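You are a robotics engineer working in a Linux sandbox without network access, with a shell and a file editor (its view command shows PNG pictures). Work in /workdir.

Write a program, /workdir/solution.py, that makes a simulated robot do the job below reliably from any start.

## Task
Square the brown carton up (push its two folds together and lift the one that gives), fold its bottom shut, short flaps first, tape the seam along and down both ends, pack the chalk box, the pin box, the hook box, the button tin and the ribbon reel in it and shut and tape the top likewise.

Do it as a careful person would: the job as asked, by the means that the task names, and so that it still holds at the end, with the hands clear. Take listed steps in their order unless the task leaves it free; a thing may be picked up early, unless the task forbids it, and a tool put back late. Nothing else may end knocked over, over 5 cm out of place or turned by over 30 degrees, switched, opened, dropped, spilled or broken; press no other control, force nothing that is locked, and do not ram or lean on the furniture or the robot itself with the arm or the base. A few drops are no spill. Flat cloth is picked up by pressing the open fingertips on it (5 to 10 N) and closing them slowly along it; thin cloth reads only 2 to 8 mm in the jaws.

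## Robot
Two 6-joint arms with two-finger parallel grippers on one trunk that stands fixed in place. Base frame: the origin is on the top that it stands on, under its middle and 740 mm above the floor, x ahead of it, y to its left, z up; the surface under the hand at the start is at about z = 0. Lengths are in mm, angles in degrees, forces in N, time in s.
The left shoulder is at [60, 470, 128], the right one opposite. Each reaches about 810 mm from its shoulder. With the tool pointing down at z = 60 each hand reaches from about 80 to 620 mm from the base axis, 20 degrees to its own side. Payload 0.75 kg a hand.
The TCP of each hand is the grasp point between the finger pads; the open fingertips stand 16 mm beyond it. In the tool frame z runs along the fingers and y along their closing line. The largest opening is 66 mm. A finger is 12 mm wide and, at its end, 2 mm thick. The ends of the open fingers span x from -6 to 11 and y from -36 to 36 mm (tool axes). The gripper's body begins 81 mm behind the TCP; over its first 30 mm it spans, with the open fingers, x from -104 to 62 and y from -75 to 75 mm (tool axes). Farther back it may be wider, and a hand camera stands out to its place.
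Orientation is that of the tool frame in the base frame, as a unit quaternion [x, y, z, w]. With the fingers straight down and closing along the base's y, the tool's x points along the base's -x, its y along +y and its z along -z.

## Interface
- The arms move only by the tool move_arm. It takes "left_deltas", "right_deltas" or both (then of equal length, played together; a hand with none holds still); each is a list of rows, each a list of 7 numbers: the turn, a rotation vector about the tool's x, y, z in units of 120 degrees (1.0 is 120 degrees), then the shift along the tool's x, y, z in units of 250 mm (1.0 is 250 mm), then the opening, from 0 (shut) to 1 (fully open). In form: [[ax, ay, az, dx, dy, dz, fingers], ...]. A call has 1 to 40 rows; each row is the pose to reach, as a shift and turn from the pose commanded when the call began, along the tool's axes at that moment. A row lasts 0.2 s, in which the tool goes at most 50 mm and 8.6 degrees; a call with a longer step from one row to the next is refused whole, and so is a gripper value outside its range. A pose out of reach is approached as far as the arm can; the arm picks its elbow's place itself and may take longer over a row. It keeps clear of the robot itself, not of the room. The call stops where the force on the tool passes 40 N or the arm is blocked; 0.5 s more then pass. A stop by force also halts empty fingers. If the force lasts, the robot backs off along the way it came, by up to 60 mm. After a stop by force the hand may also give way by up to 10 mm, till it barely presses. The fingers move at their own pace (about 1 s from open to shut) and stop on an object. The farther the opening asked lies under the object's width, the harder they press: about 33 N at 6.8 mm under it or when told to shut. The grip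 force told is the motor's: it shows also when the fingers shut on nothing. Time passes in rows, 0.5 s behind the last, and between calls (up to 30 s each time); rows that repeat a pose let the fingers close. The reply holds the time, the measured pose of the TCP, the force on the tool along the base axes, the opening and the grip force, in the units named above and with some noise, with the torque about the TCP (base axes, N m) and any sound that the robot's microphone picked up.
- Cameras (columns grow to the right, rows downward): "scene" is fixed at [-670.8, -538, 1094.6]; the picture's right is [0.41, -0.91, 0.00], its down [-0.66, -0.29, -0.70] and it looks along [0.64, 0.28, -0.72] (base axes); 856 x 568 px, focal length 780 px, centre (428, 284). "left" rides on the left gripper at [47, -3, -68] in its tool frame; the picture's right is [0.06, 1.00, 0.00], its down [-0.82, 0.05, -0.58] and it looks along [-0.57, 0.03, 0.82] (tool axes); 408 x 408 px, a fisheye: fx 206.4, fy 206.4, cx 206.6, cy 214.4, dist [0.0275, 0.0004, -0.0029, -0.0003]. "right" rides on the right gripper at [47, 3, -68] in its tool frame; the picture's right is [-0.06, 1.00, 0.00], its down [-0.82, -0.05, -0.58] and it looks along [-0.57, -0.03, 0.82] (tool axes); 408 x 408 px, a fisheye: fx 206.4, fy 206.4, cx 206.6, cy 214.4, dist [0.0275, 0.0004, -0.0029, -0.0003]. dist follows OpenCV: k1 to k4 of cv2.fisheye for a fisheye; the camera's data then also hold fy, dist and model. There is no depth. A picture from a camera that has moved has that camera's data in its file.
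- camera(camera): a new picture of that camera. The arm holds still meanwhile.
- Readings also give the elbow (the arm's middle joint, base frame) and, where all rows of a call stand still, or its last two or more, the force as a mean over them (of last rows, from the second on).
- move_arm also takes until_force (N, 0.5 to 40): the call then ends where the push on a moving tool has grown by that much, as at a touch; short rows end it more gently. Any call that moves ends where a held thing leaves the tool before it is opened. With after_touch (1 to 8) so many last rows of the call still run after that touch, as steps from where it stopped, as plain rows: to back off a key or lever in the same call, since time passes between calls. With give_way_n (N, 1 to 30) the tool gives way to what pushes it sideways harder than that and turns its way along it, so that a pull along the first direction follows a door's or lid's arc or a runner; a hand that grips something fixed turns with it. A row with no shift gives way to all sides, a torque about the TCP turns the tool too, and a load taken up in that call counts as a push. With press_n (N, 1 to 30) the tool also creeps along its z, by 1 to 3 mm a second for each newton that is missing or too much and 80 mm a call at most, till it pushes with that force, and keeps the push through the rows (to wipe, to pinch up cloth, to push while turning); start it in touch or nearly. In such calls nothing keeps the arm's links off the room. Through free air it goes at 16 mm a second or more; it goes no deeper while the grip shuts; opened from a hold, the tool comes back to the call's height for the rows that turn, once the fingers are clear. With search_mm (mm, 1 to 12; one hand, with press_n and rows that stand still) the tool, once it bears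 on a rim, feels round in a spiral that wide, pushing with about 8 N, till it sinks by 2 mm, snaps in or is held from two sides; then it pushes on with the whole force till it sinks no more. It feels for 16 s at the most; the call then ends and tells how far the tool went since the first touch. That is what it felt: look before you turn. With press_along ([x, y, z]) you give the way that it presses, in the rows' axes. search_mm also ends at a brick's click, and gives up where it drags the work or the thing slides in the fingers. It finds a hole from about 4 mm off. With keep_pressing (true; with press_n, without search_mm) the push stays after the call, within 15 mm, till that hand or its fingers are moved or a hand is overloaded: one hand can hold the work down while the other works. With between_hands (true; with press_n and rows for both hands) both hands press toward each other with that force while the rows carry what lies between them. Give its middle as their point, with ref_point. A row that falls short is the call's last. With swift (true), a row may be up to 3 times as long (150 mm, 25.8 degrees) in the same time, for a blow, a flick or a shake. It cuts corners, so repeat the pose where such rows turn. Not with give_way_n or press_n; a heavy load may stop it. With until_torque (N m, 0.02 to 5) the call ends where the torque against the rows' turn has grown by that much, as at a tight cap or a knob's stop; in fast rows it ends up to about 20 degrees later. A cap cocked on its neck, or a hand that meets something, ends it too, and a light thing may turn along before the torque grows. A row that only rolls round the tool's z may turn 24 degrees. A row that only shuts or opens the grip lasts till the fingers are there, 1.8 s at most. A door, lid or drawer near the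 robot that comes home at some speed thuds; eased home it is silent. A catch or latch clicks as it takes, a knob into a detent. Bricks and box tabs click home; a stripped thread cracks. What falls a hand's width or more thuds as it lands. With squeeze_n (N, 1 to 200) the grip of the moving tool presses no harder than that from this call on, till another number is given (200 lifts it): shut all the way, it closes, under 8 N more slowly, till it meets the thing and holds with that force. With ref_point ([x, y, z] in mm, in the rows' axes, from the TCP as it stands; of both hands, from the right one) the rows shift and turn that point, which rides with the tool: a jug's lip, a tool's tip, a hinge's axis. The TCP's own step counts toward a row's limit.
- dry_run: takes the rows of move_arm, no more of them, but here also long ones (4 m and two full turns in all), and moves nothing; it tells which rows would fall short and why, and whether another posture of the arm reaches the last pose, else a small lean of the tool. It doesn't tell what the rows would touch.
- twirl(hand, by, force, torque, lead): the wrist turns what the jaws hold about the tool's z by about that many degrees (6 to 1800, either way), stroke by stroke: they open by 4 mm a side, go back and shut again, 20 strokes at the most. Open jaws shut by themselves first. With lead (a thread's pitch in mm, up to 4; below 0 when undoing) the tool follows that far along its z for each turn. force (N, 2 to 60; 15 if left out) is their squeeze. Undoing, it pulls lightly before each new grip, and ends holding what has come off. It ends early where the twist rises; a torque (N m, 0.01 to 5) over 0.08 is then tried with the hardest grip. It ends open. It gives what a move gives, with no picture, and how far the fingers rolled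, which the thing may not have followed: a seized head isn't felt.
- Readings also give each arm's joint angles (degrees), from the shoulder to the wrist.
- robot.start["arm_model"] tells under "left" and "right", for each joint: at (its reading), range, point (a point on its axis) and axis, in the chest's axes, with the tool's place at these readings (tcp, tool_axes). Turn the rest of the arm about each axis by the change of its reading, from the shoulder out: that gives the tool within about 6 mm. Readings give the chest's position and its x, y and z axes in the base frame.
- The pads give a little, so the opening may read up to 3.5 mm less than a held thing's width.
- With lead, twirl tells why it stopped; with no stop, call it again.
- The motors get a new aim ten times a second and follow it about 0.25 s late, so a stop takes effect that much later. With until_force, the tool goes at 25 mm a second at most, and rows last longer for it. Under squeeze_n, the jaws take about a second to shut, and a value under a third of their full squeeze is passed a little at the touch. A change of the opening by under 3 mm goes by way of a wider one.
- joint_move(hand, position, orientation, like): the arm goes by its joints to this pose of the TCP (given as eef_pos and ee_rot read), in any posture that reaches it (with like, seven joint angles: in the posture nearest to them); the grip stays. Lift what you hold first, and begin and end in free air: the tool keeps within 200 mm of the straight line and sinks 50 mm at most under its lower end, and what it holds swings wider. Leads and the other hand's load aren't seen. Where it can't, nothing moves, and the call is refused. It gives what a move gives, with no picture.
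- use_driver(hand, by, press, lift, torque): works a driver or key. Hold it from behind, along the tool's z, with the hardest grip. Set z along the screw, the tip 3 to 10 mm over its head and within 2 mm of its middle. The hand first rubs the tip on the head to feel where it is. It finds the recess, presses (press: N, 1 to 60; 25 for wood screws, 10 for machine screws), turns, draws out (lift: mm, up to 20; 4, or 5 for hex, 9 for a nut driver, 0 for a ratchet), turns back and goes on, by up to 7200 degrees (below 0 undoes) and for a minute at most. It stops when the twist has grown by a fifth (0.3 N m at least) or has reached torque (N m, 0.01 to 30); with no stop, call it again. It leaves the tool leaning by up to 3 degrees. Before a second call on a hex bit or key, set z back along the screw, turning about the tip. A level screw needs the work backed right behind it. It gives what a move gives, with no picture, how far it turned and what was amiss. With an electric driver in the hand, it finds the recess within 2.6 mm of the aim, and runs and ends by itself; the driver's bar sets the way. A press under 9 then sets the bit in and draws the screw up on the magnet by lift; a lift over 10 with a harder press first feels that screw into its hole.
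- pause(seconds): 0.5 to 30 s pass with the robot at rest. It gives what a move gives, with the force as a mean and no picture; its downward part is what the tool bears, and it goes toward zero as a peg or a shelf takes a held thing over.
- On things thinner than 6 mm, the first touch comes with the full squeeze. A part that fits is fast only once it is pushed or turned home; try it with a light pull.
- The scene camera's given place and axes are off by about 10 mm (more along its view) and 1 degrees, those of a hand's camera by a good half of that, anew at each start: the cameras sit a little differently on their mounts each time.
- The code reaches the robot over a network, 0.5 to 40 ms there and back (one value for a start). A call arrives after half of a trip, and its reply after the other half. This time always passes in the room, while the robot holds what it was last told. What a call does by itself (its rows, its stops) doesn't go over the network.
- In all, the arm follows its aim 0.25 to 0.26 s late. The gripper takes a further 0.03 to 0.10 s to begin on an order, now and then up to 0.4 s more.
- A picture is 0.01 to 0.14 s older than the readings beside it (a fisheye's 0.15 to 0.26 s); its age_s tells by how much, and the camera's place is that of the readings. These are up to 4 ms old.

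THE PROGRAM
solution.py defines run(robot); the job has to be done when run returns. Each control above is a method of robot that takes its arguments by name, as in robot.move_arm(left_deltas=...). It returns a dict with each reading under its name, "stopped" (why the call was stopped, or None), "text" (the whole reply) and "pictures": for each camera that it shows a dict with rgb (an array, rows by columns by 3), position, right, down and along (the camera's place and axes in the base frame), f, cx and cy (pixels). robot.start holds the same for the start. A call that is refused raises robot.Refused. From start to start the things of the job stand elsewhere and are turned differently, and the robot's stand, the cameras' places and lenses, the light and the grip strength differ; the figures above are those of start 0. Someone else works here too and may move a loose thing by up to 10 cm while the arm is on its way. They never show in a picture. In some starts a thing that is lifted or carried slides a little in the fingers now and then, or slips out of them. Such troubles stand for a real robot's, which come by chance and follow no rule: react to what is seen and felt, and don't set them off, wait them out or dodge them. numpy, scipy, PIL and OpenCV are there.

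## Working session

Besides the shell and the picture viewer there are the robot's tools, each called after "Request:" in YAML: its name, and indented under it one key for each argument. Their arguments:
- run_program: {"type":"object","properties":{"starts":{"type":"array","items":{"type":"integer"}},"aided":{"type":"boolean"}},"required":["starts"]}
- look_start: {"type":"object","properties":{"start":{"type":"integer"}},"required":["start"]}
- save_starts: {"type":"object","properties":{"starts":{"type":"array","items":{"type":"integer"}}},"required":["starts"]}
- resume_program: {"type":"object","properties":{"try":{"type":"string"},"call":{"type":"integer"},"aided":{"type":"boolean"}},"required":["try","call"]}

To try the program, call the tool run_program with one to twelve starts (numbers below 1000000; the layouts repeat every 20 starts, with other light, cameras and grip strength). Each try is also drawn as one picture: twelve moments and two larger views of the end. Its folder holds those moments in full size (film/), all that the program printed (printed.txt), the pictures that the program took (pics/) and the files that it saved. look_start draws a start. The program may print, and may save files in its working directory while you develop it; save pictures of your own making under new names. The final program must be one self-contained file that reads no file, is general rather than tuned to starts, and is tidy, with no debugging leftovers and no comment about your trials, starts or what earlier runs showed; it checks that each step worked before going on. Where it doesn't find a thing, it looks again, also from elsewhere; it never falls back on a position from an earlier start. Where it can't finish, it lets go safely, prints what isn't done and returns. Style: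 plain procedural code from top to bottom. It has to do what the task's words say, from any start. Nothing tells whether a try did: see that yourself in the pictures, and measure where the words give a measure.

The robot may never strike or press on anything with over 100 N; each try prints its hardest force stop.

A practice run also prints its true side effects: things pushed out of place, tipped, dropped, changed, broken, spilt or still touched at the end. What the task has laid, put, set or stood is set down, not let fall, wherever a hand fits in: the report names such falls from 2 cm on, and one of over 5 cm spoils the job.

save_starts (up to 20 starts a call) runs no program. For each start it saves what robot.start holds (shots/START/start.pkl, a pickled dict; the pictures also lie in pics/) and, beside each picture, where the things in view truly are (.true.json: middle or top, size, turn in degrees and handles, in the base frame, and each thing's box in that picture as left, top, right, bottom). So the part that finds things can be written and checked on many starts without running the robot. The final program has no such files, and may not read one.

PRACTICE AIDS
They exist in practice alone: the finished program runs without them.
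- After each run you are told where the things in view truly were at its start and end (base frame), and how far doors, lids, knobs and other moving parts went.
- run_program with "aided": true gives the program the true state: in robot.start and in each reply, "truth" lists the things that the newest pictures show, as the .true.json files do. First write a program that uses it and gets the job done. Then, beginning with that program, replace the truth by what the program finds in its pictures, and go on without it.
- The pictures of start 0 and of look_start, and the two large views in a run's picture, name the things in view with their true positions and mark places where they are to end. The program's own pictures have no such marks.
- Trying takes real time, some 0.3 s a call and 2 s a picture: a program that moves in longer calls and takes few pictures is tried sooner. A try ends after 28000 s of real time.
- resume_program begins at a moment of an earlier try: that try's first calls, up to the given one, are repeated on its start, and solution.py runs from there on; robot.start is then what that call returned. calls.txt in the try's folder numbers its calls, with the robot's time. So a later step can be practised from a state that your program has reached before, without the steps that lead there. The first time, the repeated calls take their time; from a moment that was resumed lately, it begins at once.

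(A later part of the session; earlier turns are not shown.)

```bash
cd /workdir && ls dev && wc -l dev/*.py && cat dev/lib0.py dev/lib1.py
```

```text
a.png
cam.py
col.py
e1.py
e10.py
e11.py
e12.py
e13.py
e14.py
e15.py
e16.py
e17.py
e18.py
e19.py
e2.py
e20.py
e21.py
e3.py
e4.py
e5.py
e6.py
e7.py
e8.py
e9.py
f1.py
f2.py
f3.py
fake.py
lay.py
lib0.py
lib1.py
m0.png
m1.png
m2.png
m3.png
mont.py
sheet.py
t1.py
   14 dev/cam.py
   26 dev/col.py
   13 dev/e1.py
   18 dev/e10.py
   21 dev/e11.py
   30 dev/e12.py
   34 dev/e13.py
   68 dev/e14.py
    2 dev/e15.py
   17 dev/e16.py
   12 dev/e17.py
   10 dev/e18.py
   13 dev/e19.py
   24 dev/e2.py
    9 dev/e20.py
   14 dev/e21.py
   13 dev/e3.py
   31 dev/e4.py
   21 dev/e5.py
   27 dev/e6.py
   25 dev/e7.py
   34 dev/e8.py
   18 dev/e9.py
   34 dev/f1.py
   21 dev/f2.py
   31 dev/f3.py
   38 dev/fake.py
   32 dev/lay.py
  152 dev/lib0.py
   26 dev/lib1.py
   20 dev/mont.py
   11 dev/sheet.py
   23 dev/t1.py
  882 total
import numpy as np, cv2, pickle, time
from scipy.spatial.transform import Rotation as Rot
np.set_printoptions(precision=1, suppress=True, linewidth=200)
def unit(v):
    v=np.asarray(v,float); return v/np.linalg.norm(v)
def frame(z,x):
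    z=unit(z); x=np.asarray(x,float); x=unit(x-z*(x@z)); return np.column_stack([x,np.cross(z,x),z])
def rot(axis,deg): return Rot.from_rotvec(unit(axis)*np.radians(deg)).as_matrix()
DOWN=frame([0,0,-1],[-1,0,0])
class S: pass
def init(robot):
    S.robot=robot; S.last=robot.start; S.cmd={}; S.grip={}
    for h in ('left','right'):
        S.cmd[h]=meas(h); S.grip[h]=min(1,S.last[h+'_width']/66)
def meas(h):
    return np.array(S.last[h+'_eef_pos'],float), Rot.from_quat(S.last[h+'_ee_rot']).as_matrix()
def interp(a,b,n):
    rv=Rot.from_matrix(a[1].T@b[1]).as_rotvec()
    return [(a[0]+(b[0]-a[0])*k/n, a[1]@Rot.from_rotvec(rv*k/n).as_matrix()) for k in range(1,n+1)]
def steps(a,b,mm=30,deg=7):
    return max(1,int(np.ceil(max(np.linalg.norm(b[0]-a[0])/mm, np.degrees(Rot.from_matrix(a[1].T@b[1]).magnitude())/deg))))
def play(paths,**kw):
    n=max(len(p) for p in paths.values())
    paths={h:p+[p[-1]]*(n-len(p)) for h,p in paths.items()}
    for i in range(0,n,40):
        args={}
        for h,p in paths.items():
            p0,R0=S.cmd[h]; rows=[]
            for q in p[i:i+40]:
                g=q[2] if len(q)>2 else S.grip[h]
                rows.append([float(v) for v in list(np.degrees(Rot.from_matrix(R0.T@q[1]).as_rotvec())/120)+list(R0.T@(q[0]-p0)/250)+[g]])
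            args[h+'_deltas']=rows
        S.last=S.robot.move_arm(**args,**kw)
        for h,p in paths.items():
            q=p[i:i+40][-1]; S.cmd[h]=(q[0],q[1]); S.grip[h]=args[h+'_deltas'][-1][6]
        if S.last['stopped']:
            (0 if 'as much as was asked' in S.last['stopped'] else print('STOPPED',S.last['stopped'][:110]))
            for h in paths: S.cmd[h]=meas(h)
            return False
    return True
def go(h,p,R=None,g=None,mm=30,deg=7,hold=0,**kw):
    b=(np.array(p,float),S.cmd[h][1] if R is None else R)
    if g is not None: S.grip[h]=g
    path=interp(S.cmd[h],b,steps(S.cmd[h],b,mm,deg))+[b]*hold
    return play({h:path},**kw)
def rep(h,tag=''):
    p,R=meas(h); c=S.cmd[h]
    print(tag,h,'t',S.last['time_s'],'cmd',c[0],'err',p-c[0],'rot',np.degrees(Rot.from_matrix(R@c[1].T).as_rotvec()),'F',S.last[h+'_contact_force'],'w',S.last[h+'_width'],'q',S.last[h+'_joint angles'])
L1=np.hypot(60,300); L2=300.; L3=199.7; A0=np.degrees(np.arctan2(60,300))
LO=np.array([-175,-104,2,-175,-105,-175.]); HI=np.array([175,70,178,175,126,175.])
def shoulder(h): return np.array([60,470 if h=='left' else -470,128.])
def ik(h,p,R,ref=None):
    s=-1 if h=='left' else 1
    w=np.array(p)-R[:,2]*L3-shoulder(h); d=np.linalg.norm(w)
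    if d>L1+L2-0.5: return None
    az=np.degrees(np.arctan2(w[1],w[0])); pol=np.degrees(np.arctan2(np.hypot(w[0],w[1]),w[2]))
    a=np.degrees(np.arccos(np.clip((L1*L1+d*d-L2*L2)/(2*L1*d),-1,1))); b=np.degrees(np.arccos(np.clip((L2*L2+d*d-L1*L1)/(2*L2*d),-1,1)))
    q2=pol-a-A0; q4=pol+b-q2
    F=rot([0,0,1],az)@rot([0,1,0],q2+q4)
    M=F.T@R
    out=[]
    for sg in (1,-1):
        q6=sg*np.degrees(np.arccos(np.clip(M[2,2],-1,1)))
        q5=np.degrees(np.arctan2(sg*M[1,2],sg*M[0,2])); q7=np.degrees(np.arctan2(sg*M[2,1],-sg*M[2,0]))
        out.append(np.array([s*az,q2,q4,s*q5,q6,s*q7]))
    if ref is None: return out[0]
    return min(out,key=lambda q:np.abs(q-ref).sum())
LOG=[]
def snap(c):
    r=S.robot.camera(camera=c)
    LOG.append(dict(cam=c,pic=r['pictures'][c],truth=r.get('truth'),read={k:v for k,v in S.last.items() if k not in('pictures','truth','text')}))
    S.truth={t['name']:t for t in r.get('truth',[])}
    return r['pictures'][c]
def both(a,b,mm=40,deg=8,hold=0,**kw):
    a=(np.array(a[0],float),a[1]); b=(np.array(b[0],float),b[1])
    n=max(steps(S.cmd['left'],a,mm,deg),steps(S.cmd['right'],b,mm,deg))
    return play({'left':interp(S.cmd['left'],a,n)+[a]*hold,'right':interp(S.cmd['right'],b,n)+[b]*hold},**kw)
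def tr(): return {t['name']:t for t in S.last.get('truth',[])}
def st(tag=''):
    T=tr(); s=' '.join(f"{n[13:].replace(' flap','').replace('bottom','B').replace('top','T').replace(' ','')}={t['now']:.0f}" for n,t in T.items() if 'now' in t)
    c=T.get('brown carton inside',{}); c2=T.get('brown carton',{})
    print(tag,'|',s,'|',c.get('top'),c.get('yaw'),c2.get('centre'),c2.get('tilt'))
def fr(h):
    p,R=meas(h); I=lambda v:','.join(str(int(round(x))) for x in v); return f"{h[0]} {I(p)} e {I(p-S.cmd[h][0])} F {I(S.last[h+'_contact_force'])} |"
Z=np.array([0,0,1.])
STD=('time_s','left_eef','left_ee_','left_con','left_ft','left_wid','left_grip','left_joint','left_elb','right_eef','right_ee_','right_con','right_ft','right_wid','right_grip','right_joint','right_elb','chest','left_mean','right_mean','stops so far','stopped in','left joints','right joints')
def extra(r=None):
    r=r or S.last
    return ' // '.join(l for l in r['text'].split('\n') if not l.startswith(STD))
def dry(h,poses):
    p0,R0=S.cmd[h]
    rows=[[float(v) for v in list(np.degrees(Rot.from_matrix(R0.T@q[1]).as_rotvec())/120)+list(R0.T@(q[0]-p0)/250)+[S.grip[h]]] for q in poses]
    return S.robot.dry_run(**{h+'_deltas':rows})
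def fk(h,q):
    s=-1 if h=='left' else 1
    A=rot([0,0,1],s*q[0])@rot([0,1,0],q[1]); F=A@rot([0,1,0],q[2]); R=F@rot([0,0,1],s*q[3])@rot([0,1,0],q[4])@rot([0,0,1],s*q[5])
    return shoulder(h)+A@[60,0,300]+F[:,2]*L2+R[:,2]*L3,R
def joints(h): q=S.last[h+'_joint angles']; return np.array(q[:2]+q[3:],float)
def jpath(h,p,R,mm=40,deg=7.5,start=None,q1=None):
    a=start or S.cmd[h]
    q0=ik(h,a[0],a[1],joints(h))
    if q0 is None: q0=joints(h)
    if q1 is None: q1=ik(h,p,R)
    assert q1 is not None and (q1>LO).all() and (q1<HI).all(),(h,p,q1)
    n=1
    while True:
        P=[a]+[fk(h,q0+(q1-q0)*k/n) for k in range(1,n+1)]
        if all(steps(x,y,mm,deg)==1 for x,y in zip(P,P[1:])): return P[1:]
        n+=1
def jgo(h,p,R,hold=0,**kw):
    P=jpath(h,np.array(p,float),R); return play({h:P+P[-1:]*hold},**kw)
def jboth(a,b,hold=0):
    P=jpath('left',np.array(a[0],float),a[1]); Q=jpath('right',np.array(b[0],float),b[1]); return play({'left':P+P[-1:]*hold,'right':Q+Q[-1:]*hold})
_play=play
def play(paths,**kw):
    ok=_play(paths,**kw)
    e=extra()
    if e: print('  note:',e[:300])
    for h in paths:
        if h+' hand out of reach' in e: S.cmd[h]=meas(h)
    return ok
def cframe():
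    t=tr()['brown carton inside']; a=np.radians(t['yaw']); u=np.array([np.cos(a),np.sin(a),0]); v=np.cross(Z,u)
    return np.array(t['top'])*[1,1,0]+v*40,u,v
def touch(h,d,dist=50,f=4):
    ok=go(h,S.cmd[h][0]+unit(d)*dist,mm=5,until_force=f); return meas(h)[0]
def tilted(d,deg,x): return frame(unit(d)*np.sin(np.radians(deg))-Z*np.cos(np.radians(deg)),x)
ML=[]
_play2=play
def play(paths,**kw):
    ok=_play2(paths,**kw)
    ML.append(dict(cmd=dict(S.cmd),ok=ok,moved=list(paths),read={k:v for k,v in S.last.items() if k not in('pictures','text')}))
    return ok
def done():
    pickle.dump(LOG,open('log.pkl','wb')); pickle.dump(ML,open('ml.pkl','wb'))
def save(c,n,k=2):
    im=snap(c)['rgb']; cv2.imwrite(n+'.png',cv2.resize(im[:,:,::-1],None,fx=k,fy=k,interpolation=cv2.INTER_CUBIC))
def ang(n='left wall'): return tr().get('brown carton '+n,{}).get('now')
MP={'brown carton':('centre',(0,0,-77)),'brown carton back wall':('centre',(0,0,77)),'brown carton left wall':('centre',(-112,0,0)),'brown carton right wall':('centre',(112,0,0)),'brown carton inside':('top',(0,-40,0))}
for _e,_s in (('top',1),('bottom',-1)):
    for _n,_p in (('front',(0,45.5,-77)),('back',(0,45.5,77)),('left',(-112,41.5,0)),('right',(112,41.5,0))): MP[f'brown carton {_n} {_e} flap']=('pivot',(_p[0],_p[1]*_s,_p[2]))
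def cpose():
    T=tr(); A=[];B=[]
    for n,(k,p) in MP.items():
        if n in T and k in T[n] and 'inside' not in n: A.append(p); B.append(T[n][k])
    A=np.array(A,float);B=np.array(B,float); R=Rot.align_vectors(B-B.mean(0),A-A.mean(0))[0].as_matrix()
    return B.mean(0)-R@A.mean(0),R
def cs(tag=''):
    T=tr(); s=' '.join(f"{n[13]}{n.split()[-2][0].upper() if 'flap' in n else 'W'}={t['now']:.0f}" for n,t in sorted(T.items()) if 'now' in t and n[13:] not in('back wall',) and (abs(t['now'])>3))
    try: c,R=cpose(); print(tag,'c',np.round(c).astype(int),'yaw',round(np.degrees(np.arctan2(-R[1,0],-R[0,0]))),'v',np.round(R[:,1],2).tolist(),s)
    except Exception as e: print(tag,s)
X=np.array([1.,0,0]); Y=np.array([0,1.,0])
def settle(*hands,n=1,tol=1.5):
    for k in range(n):
        tg={h:S.cmd[h] for h in hands}
        if all(np.linalg.norm(meas(h)[0]-tg[h][0])<tol for h in hands): return
        for h in hands: S.cmd[h]=meas(h)
        play({h:interp(S.cmd[h],tg[h],steps(S.cmd[h],tg[h])+1) for h in hands})
def way(h,pts,mm=30,deg=7):
    out=[]; a=S.cmd[h]
    for b in pts:
        seg=interp(a,b,steps(a,b,mm,deg)); out+=[s+tuple(b[2:]) for s in seg]; a=b
    return out
def ways(L,R,mm=30,deg=7,hold=0,**kw):
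    oa=[];ob=[]; a=S.cmd['left']; b=S.cmd['right']
    for p,q in zip(L,R):
        n=max(steps(a,p,mm,deg),steps(b,q,mm,deg))
        oa+=[s+tuple(p[2:]) for s in interp(a,p,n)]; ob+=[s+tuple(q[2:]) for s in interp(b,q,n)]; a=p;b=q
    return play({'left':oa+oa[-1:]*hold,'right':ob+ob[-1:]*hold},**kw)
def look():
    snap('scene'); S.last=S.robot.pause(seconds=0.5)
def sframe():
    c,C=cpose(); a=unit(C[:,0]*[1,1,0]); a=a*np.sign(a[0]); return c*[1,1,0],a,np.cross(Z,a)
def rad(d): return np.radians(d)
def sin(d): return np.sin(np.radians(d))
def cos(d): return np.cos(np.radians(d))
def tipat(p,R): return np.array(p,float)-R[:,2]*16,R
ITEMS=['chalk box','pin box','hook box','button tin','ribbon reel']
```

```bash
cd /workdir && cat dev/f1.py dev/f2.py dev/f3.py dev/e21.py && cat dev/fake.py
```

```text
up=lambda q,d:(q[0]+Z*d,q[1])
def shorts(hs):
    c,a,b=sframe(); S.grip['left']=S.grip['right']=0.8
    def Q(s,th,r=55):
        o=a*s
        return tipat(c+o*110+Z*hs+r*(Z*cos(th)-o*sin(th))+8*(o*cos(th)+Z*sin(th)*0.5),tilted(-o,np.interp(th,[0,80],[10,25]),-o))
    jboth(up(Q(-1,-22),45),up(Q(1,-22),45)); both(Q(-1,-22),Q(1,-22)); settle('left','right')
    for th in (0,20,45,70,90,105):
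        L=np.linspace(th-10,th,2)
        ways([Q(-1,t) for t in L],[Q(1,t) for t in L],mm=8,hold=1); print(fr('left'),fr('right')); cs(str(th))
    ways([Q(-1,t) for t in(70,45,20)]+[up(Q(-1,0),40)],[Q(1,t) for t in(70,45,20)]+[up(Q(1,0),40)],mm=15); look(); cs('rel')
    c,a,b=sframe(); S.grip['left']=S.grip['right']=0
    def Q(s,th,r=52):
        o=a*s; tau=np.interp(th,[90,140],[20,10])
        z=unit(-Z-o*np.tan(rad(tau))+s*b*np.tan(rad(22)))
        return tipat(c+o*110+Z*hs+s*b*28+r*(Z*cos(th)-o*sin(th))+4*(o*cos(th)+Z*sin(th)),frame(z,-s*b))
    jboth(up(Q(-1,35),50),up(Q(1,35),50)); both(Q(-1,35),Q(1,35)); settle('left','right')
    for th in (70,90,110,130,145):
        L=np.linspace(th-15,th,2)
        ways([Q(-1,t) for t in L],[Q(1,t) for t in L],mm=8,hold=1); print(fr('left'),fr('right')); cs(str(th))
    S.last=S.robot.pause(seconds=2)
    ways([Q(-1,120),up(Q(-1,100),10),up(Q(-1,90),120)],[Q(1,120),up(Q(1,100),10),up(Q(1,90),120)],mm=15); look(); cs('rel')
def longs(hs):
    c,a,b=sframe(); S.grip['left']=S.grip['right']=1
    def Q(s,th,r=55):
        o=b*s
        return tipat(c+o*75+Z*(hs+4)+r*(Z*cos(th)-o*sin(th))+5*(o*cos(th)+Z*sin(th)),tilted(-o,45,o))
    both(up((S.cmd['left'][0]+b*90,S.cmd['left'][1]),10),up((S.cmd['right'][0]-b*90,S.cmd['right'][1]),10))
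    jboth(up(Q(1,-25),60),up(Q(-1,-25),60)); both(Q(1,-25),Q(-1,-25)); settle('left','right')
    for th in (0,20,45,70,90,98):
        L=np.linspace(th-8,th,2)
        ways([Q(1,t) for t in L],[Q(-1,t) for t in L],mm=8,hold=1); print(fr('left'),fr('right')); cs(str(th))
    S.last=S.robot.pause(seconds=2)
    ways([Q(1,t) for t in(70,45,20)]+[up(Q(1,0),50)],[Q(-1,t) for t in(70,45,20)]+[up(Q(-1,0),50)],mm=15); look(); cs('rel')
def longs(hs,c1,yaw1):
    c,a,b=sframe(); S.grip['left']=S.grip['right']=0.85
    yaw0=np.degrees(np.arctan2(a[1],a[0]))
    def Q(s,th,k=1,r=55):
        R=rot(Z,yaw0+(yaw1-yaw0)*k); o=R[:,1]*s
        return tipat(c+(c1-c)*k+R[:,0]*10+o*75+Z*(hs+4)+r*(Z*cos(th)-o*sin(th))+8*(o*cos(th)+Z*sin(th)),tilted(-o,45,o))
    both(up((S.cmd['left'][0]+b*90,S.cmd['left'][1]),10),up((S.cmd['right'][0]-b*90,S.cmd['right'][1]),10))
    jboth(up(Q(1,-25,0),60),up(Q(-1,-25,0),60)); both(Q(1,-25,0),Q(-1,-25,0)); settle('left','right')
    for th,k in ((0,0),(30,0),(35,0.5),(40,1),(70,1),(90,1),(100,1),(110,1)):
        both(Q(1,th,k),Q(-1,th,k),mm=8,deg=3,hold=1); print(fr('left'),fr('right'),end=''); cs(str(th))
    S.last=S.robot.pause(seconds=8)
    play({'left':way('left',[Q(1,t) for t in(80,60,35)]+[up(Q(1,0),25)],15)}); cs('rel')
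    c,a,b=sframe()
    out=-a*cos(25)+b*sin(25); e=a*sin(25)+b*cos(25); R=tilted(-out,30,out); S.grip['left']=0.75
    def H(th,dz=0,r=52): return tipat(c-a*68+b*75+Z*(hs+4+dz)+r*(Z*cos(th)-b*sin(th))+8*(b*cos(th)+Z*sin(th))-e*26,R)
    go('left',S.cmd['left'][0]+b*40-a*40+Z*20); go('left',*up(H(25),20)); settle('left')
    for th,dz in ((45,0),(70,0),(90,0),(90,-10),(90,-20)):
        go('left',*H(th,dz),mm=8,hold=1); print(fr('left'),end=''); cs(str(th))
    go('right',S.cmd['right'][0]+Z*60-b*60); go('right',S.cmd['right'][0]+Z*60-b*100); look(); print(fr('left'),end=''); cs('held')
def gunpose():
    t=tr().get('red tape gun'); return t and {k:v for k,v in t.items() if k not in('name','size','box')}
def tapeinfo():
    return [ {k:v for k,v in t.items() if k!='box'} for n,t in tr().items() if 'tape' in n and 'gun' not in n]
def gunrel():
    t=tr()['red tape gun']; Rg=rot(Z,t['yaw'])@rot(Y,t['tilt']); p,R=meas('right')
    S.Rrel=R.T@Rg; S.prel=R.T@(np.array(t['handles'][0])-p)
def roller(c,a,b):
    t=tr().get('red tape gun')
    if not t: return None
    H=np.array(t['handles'][0]); d=np.array(t['centre'])-H
    e=unit(d); y=unit(np.cross(-b,e)); k=np.arctan2(17,94); Xg=e*np.cos(k)-y*np.sin(k); Yg=e*np.sin(k)+y*np.cos(k)
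    P=H+236*Xg-34*Yg-c
    return np.array([P@a,P@b,P[2],np.degrees(np.arcsin(Xg@a)),np.degrees(np.arcsin(Xg@b))])
def tape(h,c,a,b):
    off=np.zeros(3)
    def G(x,z,lam):
        Rg=rot(b,-lam)@np.column_stack([-Z,a,-b]); R=Rg@S.Rrel.T
        return c+a*x+Z*z+off-Rg@[236,-34,0]-R@S.prel,R
    def mv(x,z,lam,mm=10):
        go('right',*G(x,z,lam),mm=mm,deg=3,hold=1); print((x,z-h,lam),'F',np.round(S.last['right_contact_force']),roller(c,a,b),end=' '); cs()
    return G,mv,off
def takegun():
    S.grip['right']=0.85
    jgo('right',[250,-450,330],DOWN); jgo('right',[230,-660,200],DOWN,hold=1); snap('right')
    t=S.truth.get('red tape gun',dict(handles=[[60,-690,29]],yaw=0)); H=np.array(t['handles'][0]); Xg=rot(Z,t['yaw'])[:,0]
    R=tilted(Xg,42,-Xg); p=H+Xg*46; S.gunhome=(p,R)
    jgo('right',p+Z*120,R); go('right',p+Z*40); settle('right'); go('right',p,hold=1); settle('right')
    go('right',p,g=0,hold=8)
    go('right',p+Z*150,mm=15,hold=2); look(); gunrel(); print(gunpose(),S.prel)
def regun(c,a,b,dl=0):
    p,R=meas('right'); r=roller(c,a,b)
    Rg=rot(b,-r[3]+dl)@np.column_stack([-Z,a,-b]); S.Rrel=R.T@Rg; S.prel=R.T@(c+a*r[0]+b*r[1]+Z*r[2]-Rg@[236,-34,0]-p)
def run(robot):
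    init(robot); S.grip['right']=0; look(); c,a,b=sframe(); h=170
    regun(c,a,b)
    G,mv,off=tape(h,c,a,b)
    R=tilted(-b,48,b); q=tipat(c+a*-10+b*54+Z*(h+3),R)
    go('left',S.cmd['left'][0]+Z*50,mm=15); cs('off')
    S.grip['left']=1; go('left',S.cmd['left'][0]+b*90); go('left',*up(q,40)); go('left',*up(q,15)); settle('left'); go('left',*up(q,-22),mm=8,hold=1); print(fr('left'))
    off+=Z*27-a*(-17); off[:]=0
    for x,z,l in ((0,12,20),(-50,12,28),(-100,12,36),(-115,12,40),(-125,10,40),(-112,0,42),(-90,-10,42),(-75,-20,42),(-70,-35,42),(-70,-48,42)): mv(x,h+z,l)
    save('scene','s1',1)
    for l in (36,30,24,18,12): mv(-70,h-48,l)
    save('scene','s2',1)
    mv(-120,h-48,12); mv(-170,h-48,12); save('scene','s3',1)
    done()
"""kinematic stand-in: python3 dev/fake.py runs/NNN  (state = last ml.pkl entry); reports reach, limits, hand-hand and pole clearance per call"""
import sys,pickle,numpy as np
sys.path.insert(0,'/workdir/dev')
import col
from col import *
class Fake:
    class Refused(Exception): pass
    def __init__(s,read):
        s.r=dict(read); s.n=0
        s.p={h:(np.array(read[h+'_eef_pos']),Rot.from_quat(read[h+'_ee_rot']).as_matrix()) for h in('left','right')}
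        s.g={h:read[h+'_width'] for h in s.p}; s.start=s.rep()
    def rep(s):
        r=dict(s.r); r.update(stopped=None,text='',pictures={c:{'rgb':np.zeros((9,9,3),np.uint8)} for c in('scene','left','right')})
        for h,(p,R) in s.p.items():
            r[h+'_eef_pos']=list(p); r[h+'_ee_rot']=list(Rot.from_matrix(R).as_quat()); q=ik(h,p,R); r[h+'_width']=s.g[h]; r[h+'_mean force']=[0,0,0]
            if q is not None: r[h+'_joint angles']=list(q[:2])+[0]+list(q[2:])
        return r
    def camera(s,camera): return s.rep()
    def pause(s,seconds): return s.rep()
    def move_arm(s,**k):
        s.n+=1; p0=dict(s.p); w=dict(hh=999,pole=999,left=999,right=999); n=len(k.get('left_deltas') or k['right_deltas'])
        for i in range(n):
            for h in s.p:
                if h+'_deltas' in k:
                    r=np.array(k[h+'_deltas'][i]); p,R=p0[h]; s.p[h]=(p+R@r[3:6]*250,R@Rot.from_rotvec(np.radians(r[:3]*120)).as_matrix()); s.g[h]=r[6]*66
            if i%2 and i<n-1: continue
            A={h:armpts(h,*s.p[h],s.g[h]) for h in s.p}
            w['hh']=min(w['hh'],dist(A['left'][0],A['right'][0]))
            for h in s.p: w['pole']=min(w['pole'],dist(A[h][0],POLE)); w[h]=min(w[h],margin(A[h][1]))
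        if w['hh']<22 or w['pole']<20 or min(w['left'],w['right'])<6: print('!! call',s.n,{k:round(v) for k,v in w.items()},{h:np.round(s.p[h][0]) for h in s.p})
        return s.rep()
if __name__=='__main__':
    import runpy,os,builtins
    src=sys.argv[1]
    ml=pickle.load(open(src+'/ml.pkl','rb')) if os.path.exists(src+'/ml.pkl') else None
    read=ml[int(sys.argv[2]) if len(sys.argv)>2 else -1]['read']
    g=runpy.run_path('/workdir/solution.py',init_globals={'print':lambda *a,**k:None}); os.chdir('/tmp')
    f=Fake(read); g['run'](f); print('calls',f.n)
```

```bash
cd /workdir && ls runs/039_start11 runs/039_start11/film && cat dev/col.py dev/e20.py dev/e14.py dev/e16.py && cat runs/039_start11/printed.txt | tail -30
```

```text
runs/039_start11:
calls.txt
film
film.png
log.pkl
ml.pkl
pics
printed.txt
s1.png
solution.py

runs/039_start11/film:
00_254s.png
01_269s.png
02_269s.png
03_283s.png
04_283s.png
05_285s.png
06_285s.png
07_301s.png
08_301s.png
09_301s.png
10_301s.png
11_301s.png
import numpy as np,sys
sys.path.insert(0,'/workdir/dev')
from lib0 import *
from scipy.spatial import cKDTree
def box(x,y,z,s=8):
    g=[np.linspace(a,b,max(2,int((b-a)/s)+1)) for a,b in (x,y,z)]
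    P=np.stack(np.meshgrid(*g,indexing='ij'),-1); m=np.ones(P.shape[:3],bool); m[1:-1,1:-1,1:-1]=False
    return P[m]
def handpts(op=0,fingers=True):
    B=[box((-18,18),(-75,75),(-111,-81)),box((-28,28),(-30,30),(-200,-111)),box((-104,-18),(-21,21),(-130,-81)),box((32,62),(-15,15),(-83,-53))]
    if fingers:
        for z in np.arange(-81,17,8):
            t=2+min(16-z,60)*0.44; w=6+min(16-z,60)*0.27
            for s in (1,-1): B.append(np.array([[x,s*(op/2+y),z] for x in (-w,0,w) for y in (0,t)]))
    return np.vstack(B)
def tube(a,b,r,s=12):
    d=unit(b-a); e=unit(np.cross(d,[0.3,0.5,0.8])); f=np.cross(d,e); L=np.linalg.norm(b-a)
    return np.array([a+d*t+r*(e*np.cos(k)+f*np.sin(k)) for t in np.arange(0,L,s) for k in np.arange(0,6.28,0.6)])
def armpts(h,p,R,op=0,fingers=True):
    q=ik(h,p,R); H=p+handpts(op,fingers)@R.T
    if q is None: return H,None
    s=-1 if h=='left' else 1; A=rot([0,0,1],s*q[0])@rot([0,1,0],q[1]); e=shoulder(h)+A@[60,0,300]
    return np.vstack([H,tube(e,p-R[:,2]*L3,32),tube(shoulder(h),e,32)]),q
POLE=np.vstack([tube(np.array([8,15,60.]),np.array([-150,15,570.]),25),tube(np.array([0,0,0.]),np.array([0,0,90.]),48)])
def dist(A,B): return cKDTree(A).query(B)[0].min()
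def margin(q): return -99 if q is None else min((q-LO).min(),(HI-q).min(),abs(q[4])+5)
def run(robot):
    init(robot); S.grip['right']=0; look(); c,a,b=sframe(); h=170
    t=tr()['red tape gun']; p,R=meas('right'); r=roller(c,a,b)
    Rg=rot(b,-r[3])@np.column_stack([-Z,a,-b]); S.Rrel=R.T@Rg; S.prel=R.T@(c+a*r[0]+b*r[1]+Z*r[2]-Rg@[236,-34,0]-p)
    G,mv,off=tape(h,c,a,b)
    for x in (125,110,95,80): mv(x,h-50,10)
    S.last=robot.pause(seconds=2); print(S.last['right_mean force'],S.last['right_ft_torque'])
    mv(85,h-25,10); mv(90,h-5,10); mv(95,h+3,10); mv(80,h-10,10); mv(50,h-15,10); mv(10,h-15,10); save('scene','s1',1)
    done()
def run(robot):
    init(robot)
    T=tr(); b=T['trimmings board']; B=rot(Z,b['yaw']); bc=np.array(b['centre'])*[1,1,0]
    cells=[bc+B@[i*85,j*42,0] for i in(-1,1) for j in(-1,1)]
    m=max(cells,key=lambda p:min(np.linalg.norm(p[:2]-T[n]['centre'][:2]) for n in ITEMS))
    R=frame(-Z,B[:,0]*-np.sign(B[1,0]))
    c,u,v=cframe(); m2=c+40*u; R2=rot(Z,60)@DOWN
    jboth((m+Z*90,R),(m2+Z*80,R2)); go('left',m+Z*45); settle('left'); p=touch('left',-Z)
    go('left',p-Z*10,hold=1); print(fr('left'))
    go('left',p-Z*10+np.array([215,275,0])-bc,mm=15,hold=1); print(fr('left')); go('left',S.cmd['left'][0]+Z*150)
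    print(tr()['trimmings board']['centre'],tr()['trimmings board']['yaw'])
    go('right',m2+Z*40);p=touch('right',-Z,60)
    go('right',p-Z*1,hold=2)
    go('right',[220,-152,p[2]-5],rot(Z,8)@R2,mm=15,hold=2)
    go('right',S.cmd['right'][0]+Z*120); jgo("right",[250,-380,150],DOWN)
    c,u,v=cframe(); print(c,u)
    fl=c-110*u; frr=c+261*u; hinge=c+110*u
    RL=tilted(u,42,-v); RR=tilted(-u,15,-v)
    S.grip['left']=0; S.grip['right']=0
    pl=fl-u*9-RL[:,2]*16; pr=frr+u*14-RR[:,2]*16
    jboth((pl+Z*100,RL),(pr+Z*100,RR))
    both((pl+Z*20,RL),(pr+Z*20,RR),hold=2)
    pl[2]=touch('left',-Z)[2]-4
    pr[2]=touch('right',-Z)[2]+2
    both((pl,RL),(pr,RR),hold=2); print(fr('left'),fr('right'))
    pl=pl+u*12; pr=pr-u*12; pl0=pl.copy(); pr0=pr.copy()
    for k in range(12):
        both((pl,RL),(pr,RR),mm=5,hold=1)
        if S.last['right_contact_force'][1]<-20: break
        pl=pl+u*2-v*2.5; pr=pr-u*2+Z*0.5
    print(fr('left'),fr('right'))
    dl=pl-pl0; pr0=meas('right')[0]; dr=pr-pr0
    for th in (5,8,12,20,30,45,60,75,90):
        w=np.clip(1.3-th/30,0.2,1); a=np.radians(th)
        both((pl0+dl*w,RL),(pr0+dr*w+150*(u*(np.cos(a)-1)+Z*(np.sin(a)-0.035)),RR),mm=8,hold=1); print(th,ang(),end='; ')
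    if ang()<60: return
    pr,RR=S.cmd['right']; tip=meas('right')[0]+RR[:,2]*16
    R2=tilted(-u,-22,-v)
    corner=tip-u*6; corner[2]=157; hinge=corner-Z*153; off=np.array(u*-4-Z*10)
    def P(a,dz=0): return tipat(hinge+153*(u*cos(a)+Z*sin(a))+off+Z*dz,R2)
    go('right',*P(92),deg=4); print(ang(),fr('right'))
    go('right',*P(98,-4),hold=1); print(ang(),fr('right'))
    go('left',S.cmd['left'][0]-u*10+Z*50,mm=15); go('left',S.cmd['left'][0]-u*70+Z*120); jgo('left',[300,300,250],DOWN); print(ang(),fr('right'),cframe()[0])
    for a in (105,115,125,135,142):
        go('right',*P(a,-8),mm=10,hold=1); print(a,ang(),fr('right'),cframe()[0])
    S.last=robot.pause(seconds=2)
    play({'right':[P(a,max(-8,(110-a)*0.5)) for a in range(138,74,-4)]}); print('rel',ang())
    S.grip['right']=1
    go('right',S.cmd['right'][0]+[0,-60,80]); look(); cs()
    c,C=cpose(); u,v,w=C.T
    t=12; psi=35
    zc=np.array([-sin(psi)*cos(t),cos(psi)*cos(t),-sin(t)])
    Rt=frame(zc,[1,0,0]); pt=np.array([15,-100,77])
    p,R=c+C@pt,C@Rt
    jgo('right',p-R[:,2]*70+[0,-80,60],R); go('right',p-R[:,2]*70); go('right',p,hold=1); print(fr('right'))
    go('right',p,g=0,mm=3,hold=5); print(fr('right'),S.last['right_width']); cs()
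    c1=np.array([220,-40,0]); yaw=-115-np.degrees(np.arctan2(v[1],v[0])); pts=[]
    for k in range(1,7):
        a=min(1,k/4); b=max(0,(k-1)/5)
        Ck=rot(Z,yaw*b)@rot(u,-90*a)@C
        ck=c+(c1-c)*k/6; ck[2]=120*abs(Ck[2,1])+79*abs(Ck[2,2])+20
        pts.append((ck+Ck@pt,Ck@rot([1,0,0],t*min(1,k/3))@Rt))
    play({'right':way('right',pts,20,6)}); cs()
    go('right',S.cmd['right'][0]-Z*18,mm=6,hold=1); cs()
    go('right',S.cmd['right'][0],g=0.6,hold=4); cs()
    go('right',S.cmd['right'][0]+Z*60); look(); cs()
    flaps(162)
    done()
def run(robot):
    init(robot); look(); hs=162
    c,a,b=sframe(); S.grip['left']=S.grip['right']=0
    def Q(s,th,r=50):
        o=a*s; tau=np.interp(th,[90,150],[20,4])
        z=unit(-Z-o*np.tan(rad(tau))+s*b*np.tan(rad(24)))
        return tipat(c+o*110+Z*hs+s*b*30+r*(Z*cos(th)-o*sin(th))+3*(o*cos(th)+Z*sin(th)),frame(z,-s*b))
    jboth(up(Q(-1,35),50),up(Q(1,35),50)); both(Q(-1,35),Q(1,35)); settle('left','right')
    for hold in (1,10,30):
        L=range(70,131,15)
        ways([Q(-1,t) for t in L],[Q(1,t) for t in L],mm=8,hold=1); cs('130')
        if hold==1: settle('left','right'); cs('130s')
        for th in (140,150,160):
            both(Q(-1,th),Q(1,th),mm=8,hold=1); print(fr('left'),fr('right')); cs(str(th))
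        S.last=S.robot.pause(seconds=hold)
        ways([Q(-1,135),Q(-1,110),up(Q(-1,70),20)],[Q(1,135),Q(1,110),up(Q(1,70),20)],mm=15); cs('rel'); S.last=S.robot.pause(seconds=5); cs('rel5')
    done()
(125, -50, 10) F [ 4.  4. -3.] [130.3  -1.2 122.5  10.9  -4.4] []  c [209 -50 121] yaw 4 v [0.0, 0.0, -1.0] bB=88 bT=4 fB=90 fT=-3 lB=90 lW=92 rB=91 rW=92
(110, -50, 10) F [ 5.  4. -3.] [125.8  -5.8 124.   12.8  -4.5] []  c [209 -50 121] yaw 4 v [0.0, 0.0, -1.0] bB=88 bT=4 fB=90 fT=-3 lB=90 lW=92 rB=91 rW=92
(95, -50, 10) F [ 6.  5. -1.] [124.6  -7.4 123.9  15.2  -4.1] []  c [209 -50 121] yaw 4 v [-0.0, 0.0, -1.0] bB=88 bT=4 fB=90 fT=-3 lB=90 lW=92 rB=91 rW=92
  note: heard: rip
(80, -50, 10) F [ 9.  5. -2.] [125.6 -10.3 127.8  18.2  -4.3] []  c [208 -50 122] yaw 4 v [0.01, 0.0, -1.0] bB=88 bT=4 fB=90 fT=-3 lB=90 lW=92 rB=91 rW=92
[8.47, 4.11, -1.81] [0.13, -0.63, -0.02]
  note: heard: rip
(85, -25, 10) F [ 2. -2. -8.] [122.8 -10.8 155.9  18.5  -3.7] []  c [207 -51 123] yaw 4 v [0.02, 0.0, -1.0] bB=87 bT=4 fB=90 fT=-3 lB=90 lW=92 rB=91 rW=92
(90, -5, 10) F [-1. -3. -5.] [114.3  -6.9 178.5  16.7  -3. ] []  c [208 -50 121] yaw 4 v [-0.0, 0.0, -1.0] bB=88 bT=4 fB=90 fT=-3 lB=90 lW=91 rB=91 rW=91
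(95, 3, 10) F [-2. -2. -8.] [100.9  -4.4 183.8  13.1  -3.4] []  c [208 -50 121] yaw 4 v [-0.0, 0.0, -1.0] bB=88 bT=4 fB=90 fT=-3 lB=90 lW=91 rB=91 rW=91
  note: heard: rip
(80, -10, 10) F [3. 2. 6.] [ 95.    0.9 179.2  14.6  -2.3] []  c [208 -50 121] yaw 4 v [-0.0, 0.0, -1.0] bB=90 bT=4 fB=90 fT=-3 lB=90 lW=91 rB=91 rW=91
  note: heard: rip
(50, -15, 10) F [3. 3. 8.] [ 67.7   4.6 179.7  15.8  -1.2] []  c [208 -50 121] yaw 4 v [-0.0, 0.0, -1.0] bB=90 bT=4 fB=90 fT=-3 lB=90 lW=91 rB=91 rW=91
  note: heard: rip
(10, -15, 10) F [2. 3. 8.] [ 27.6   4.5 179.7  15.8  -1.2] []  c [208 -50 121] yaw 4 v [-0.0, 0.0, -1.0] bB=90 bT=4 fB=90 fT=-3 lB=90 lW=91 rB=91 rW=91
```

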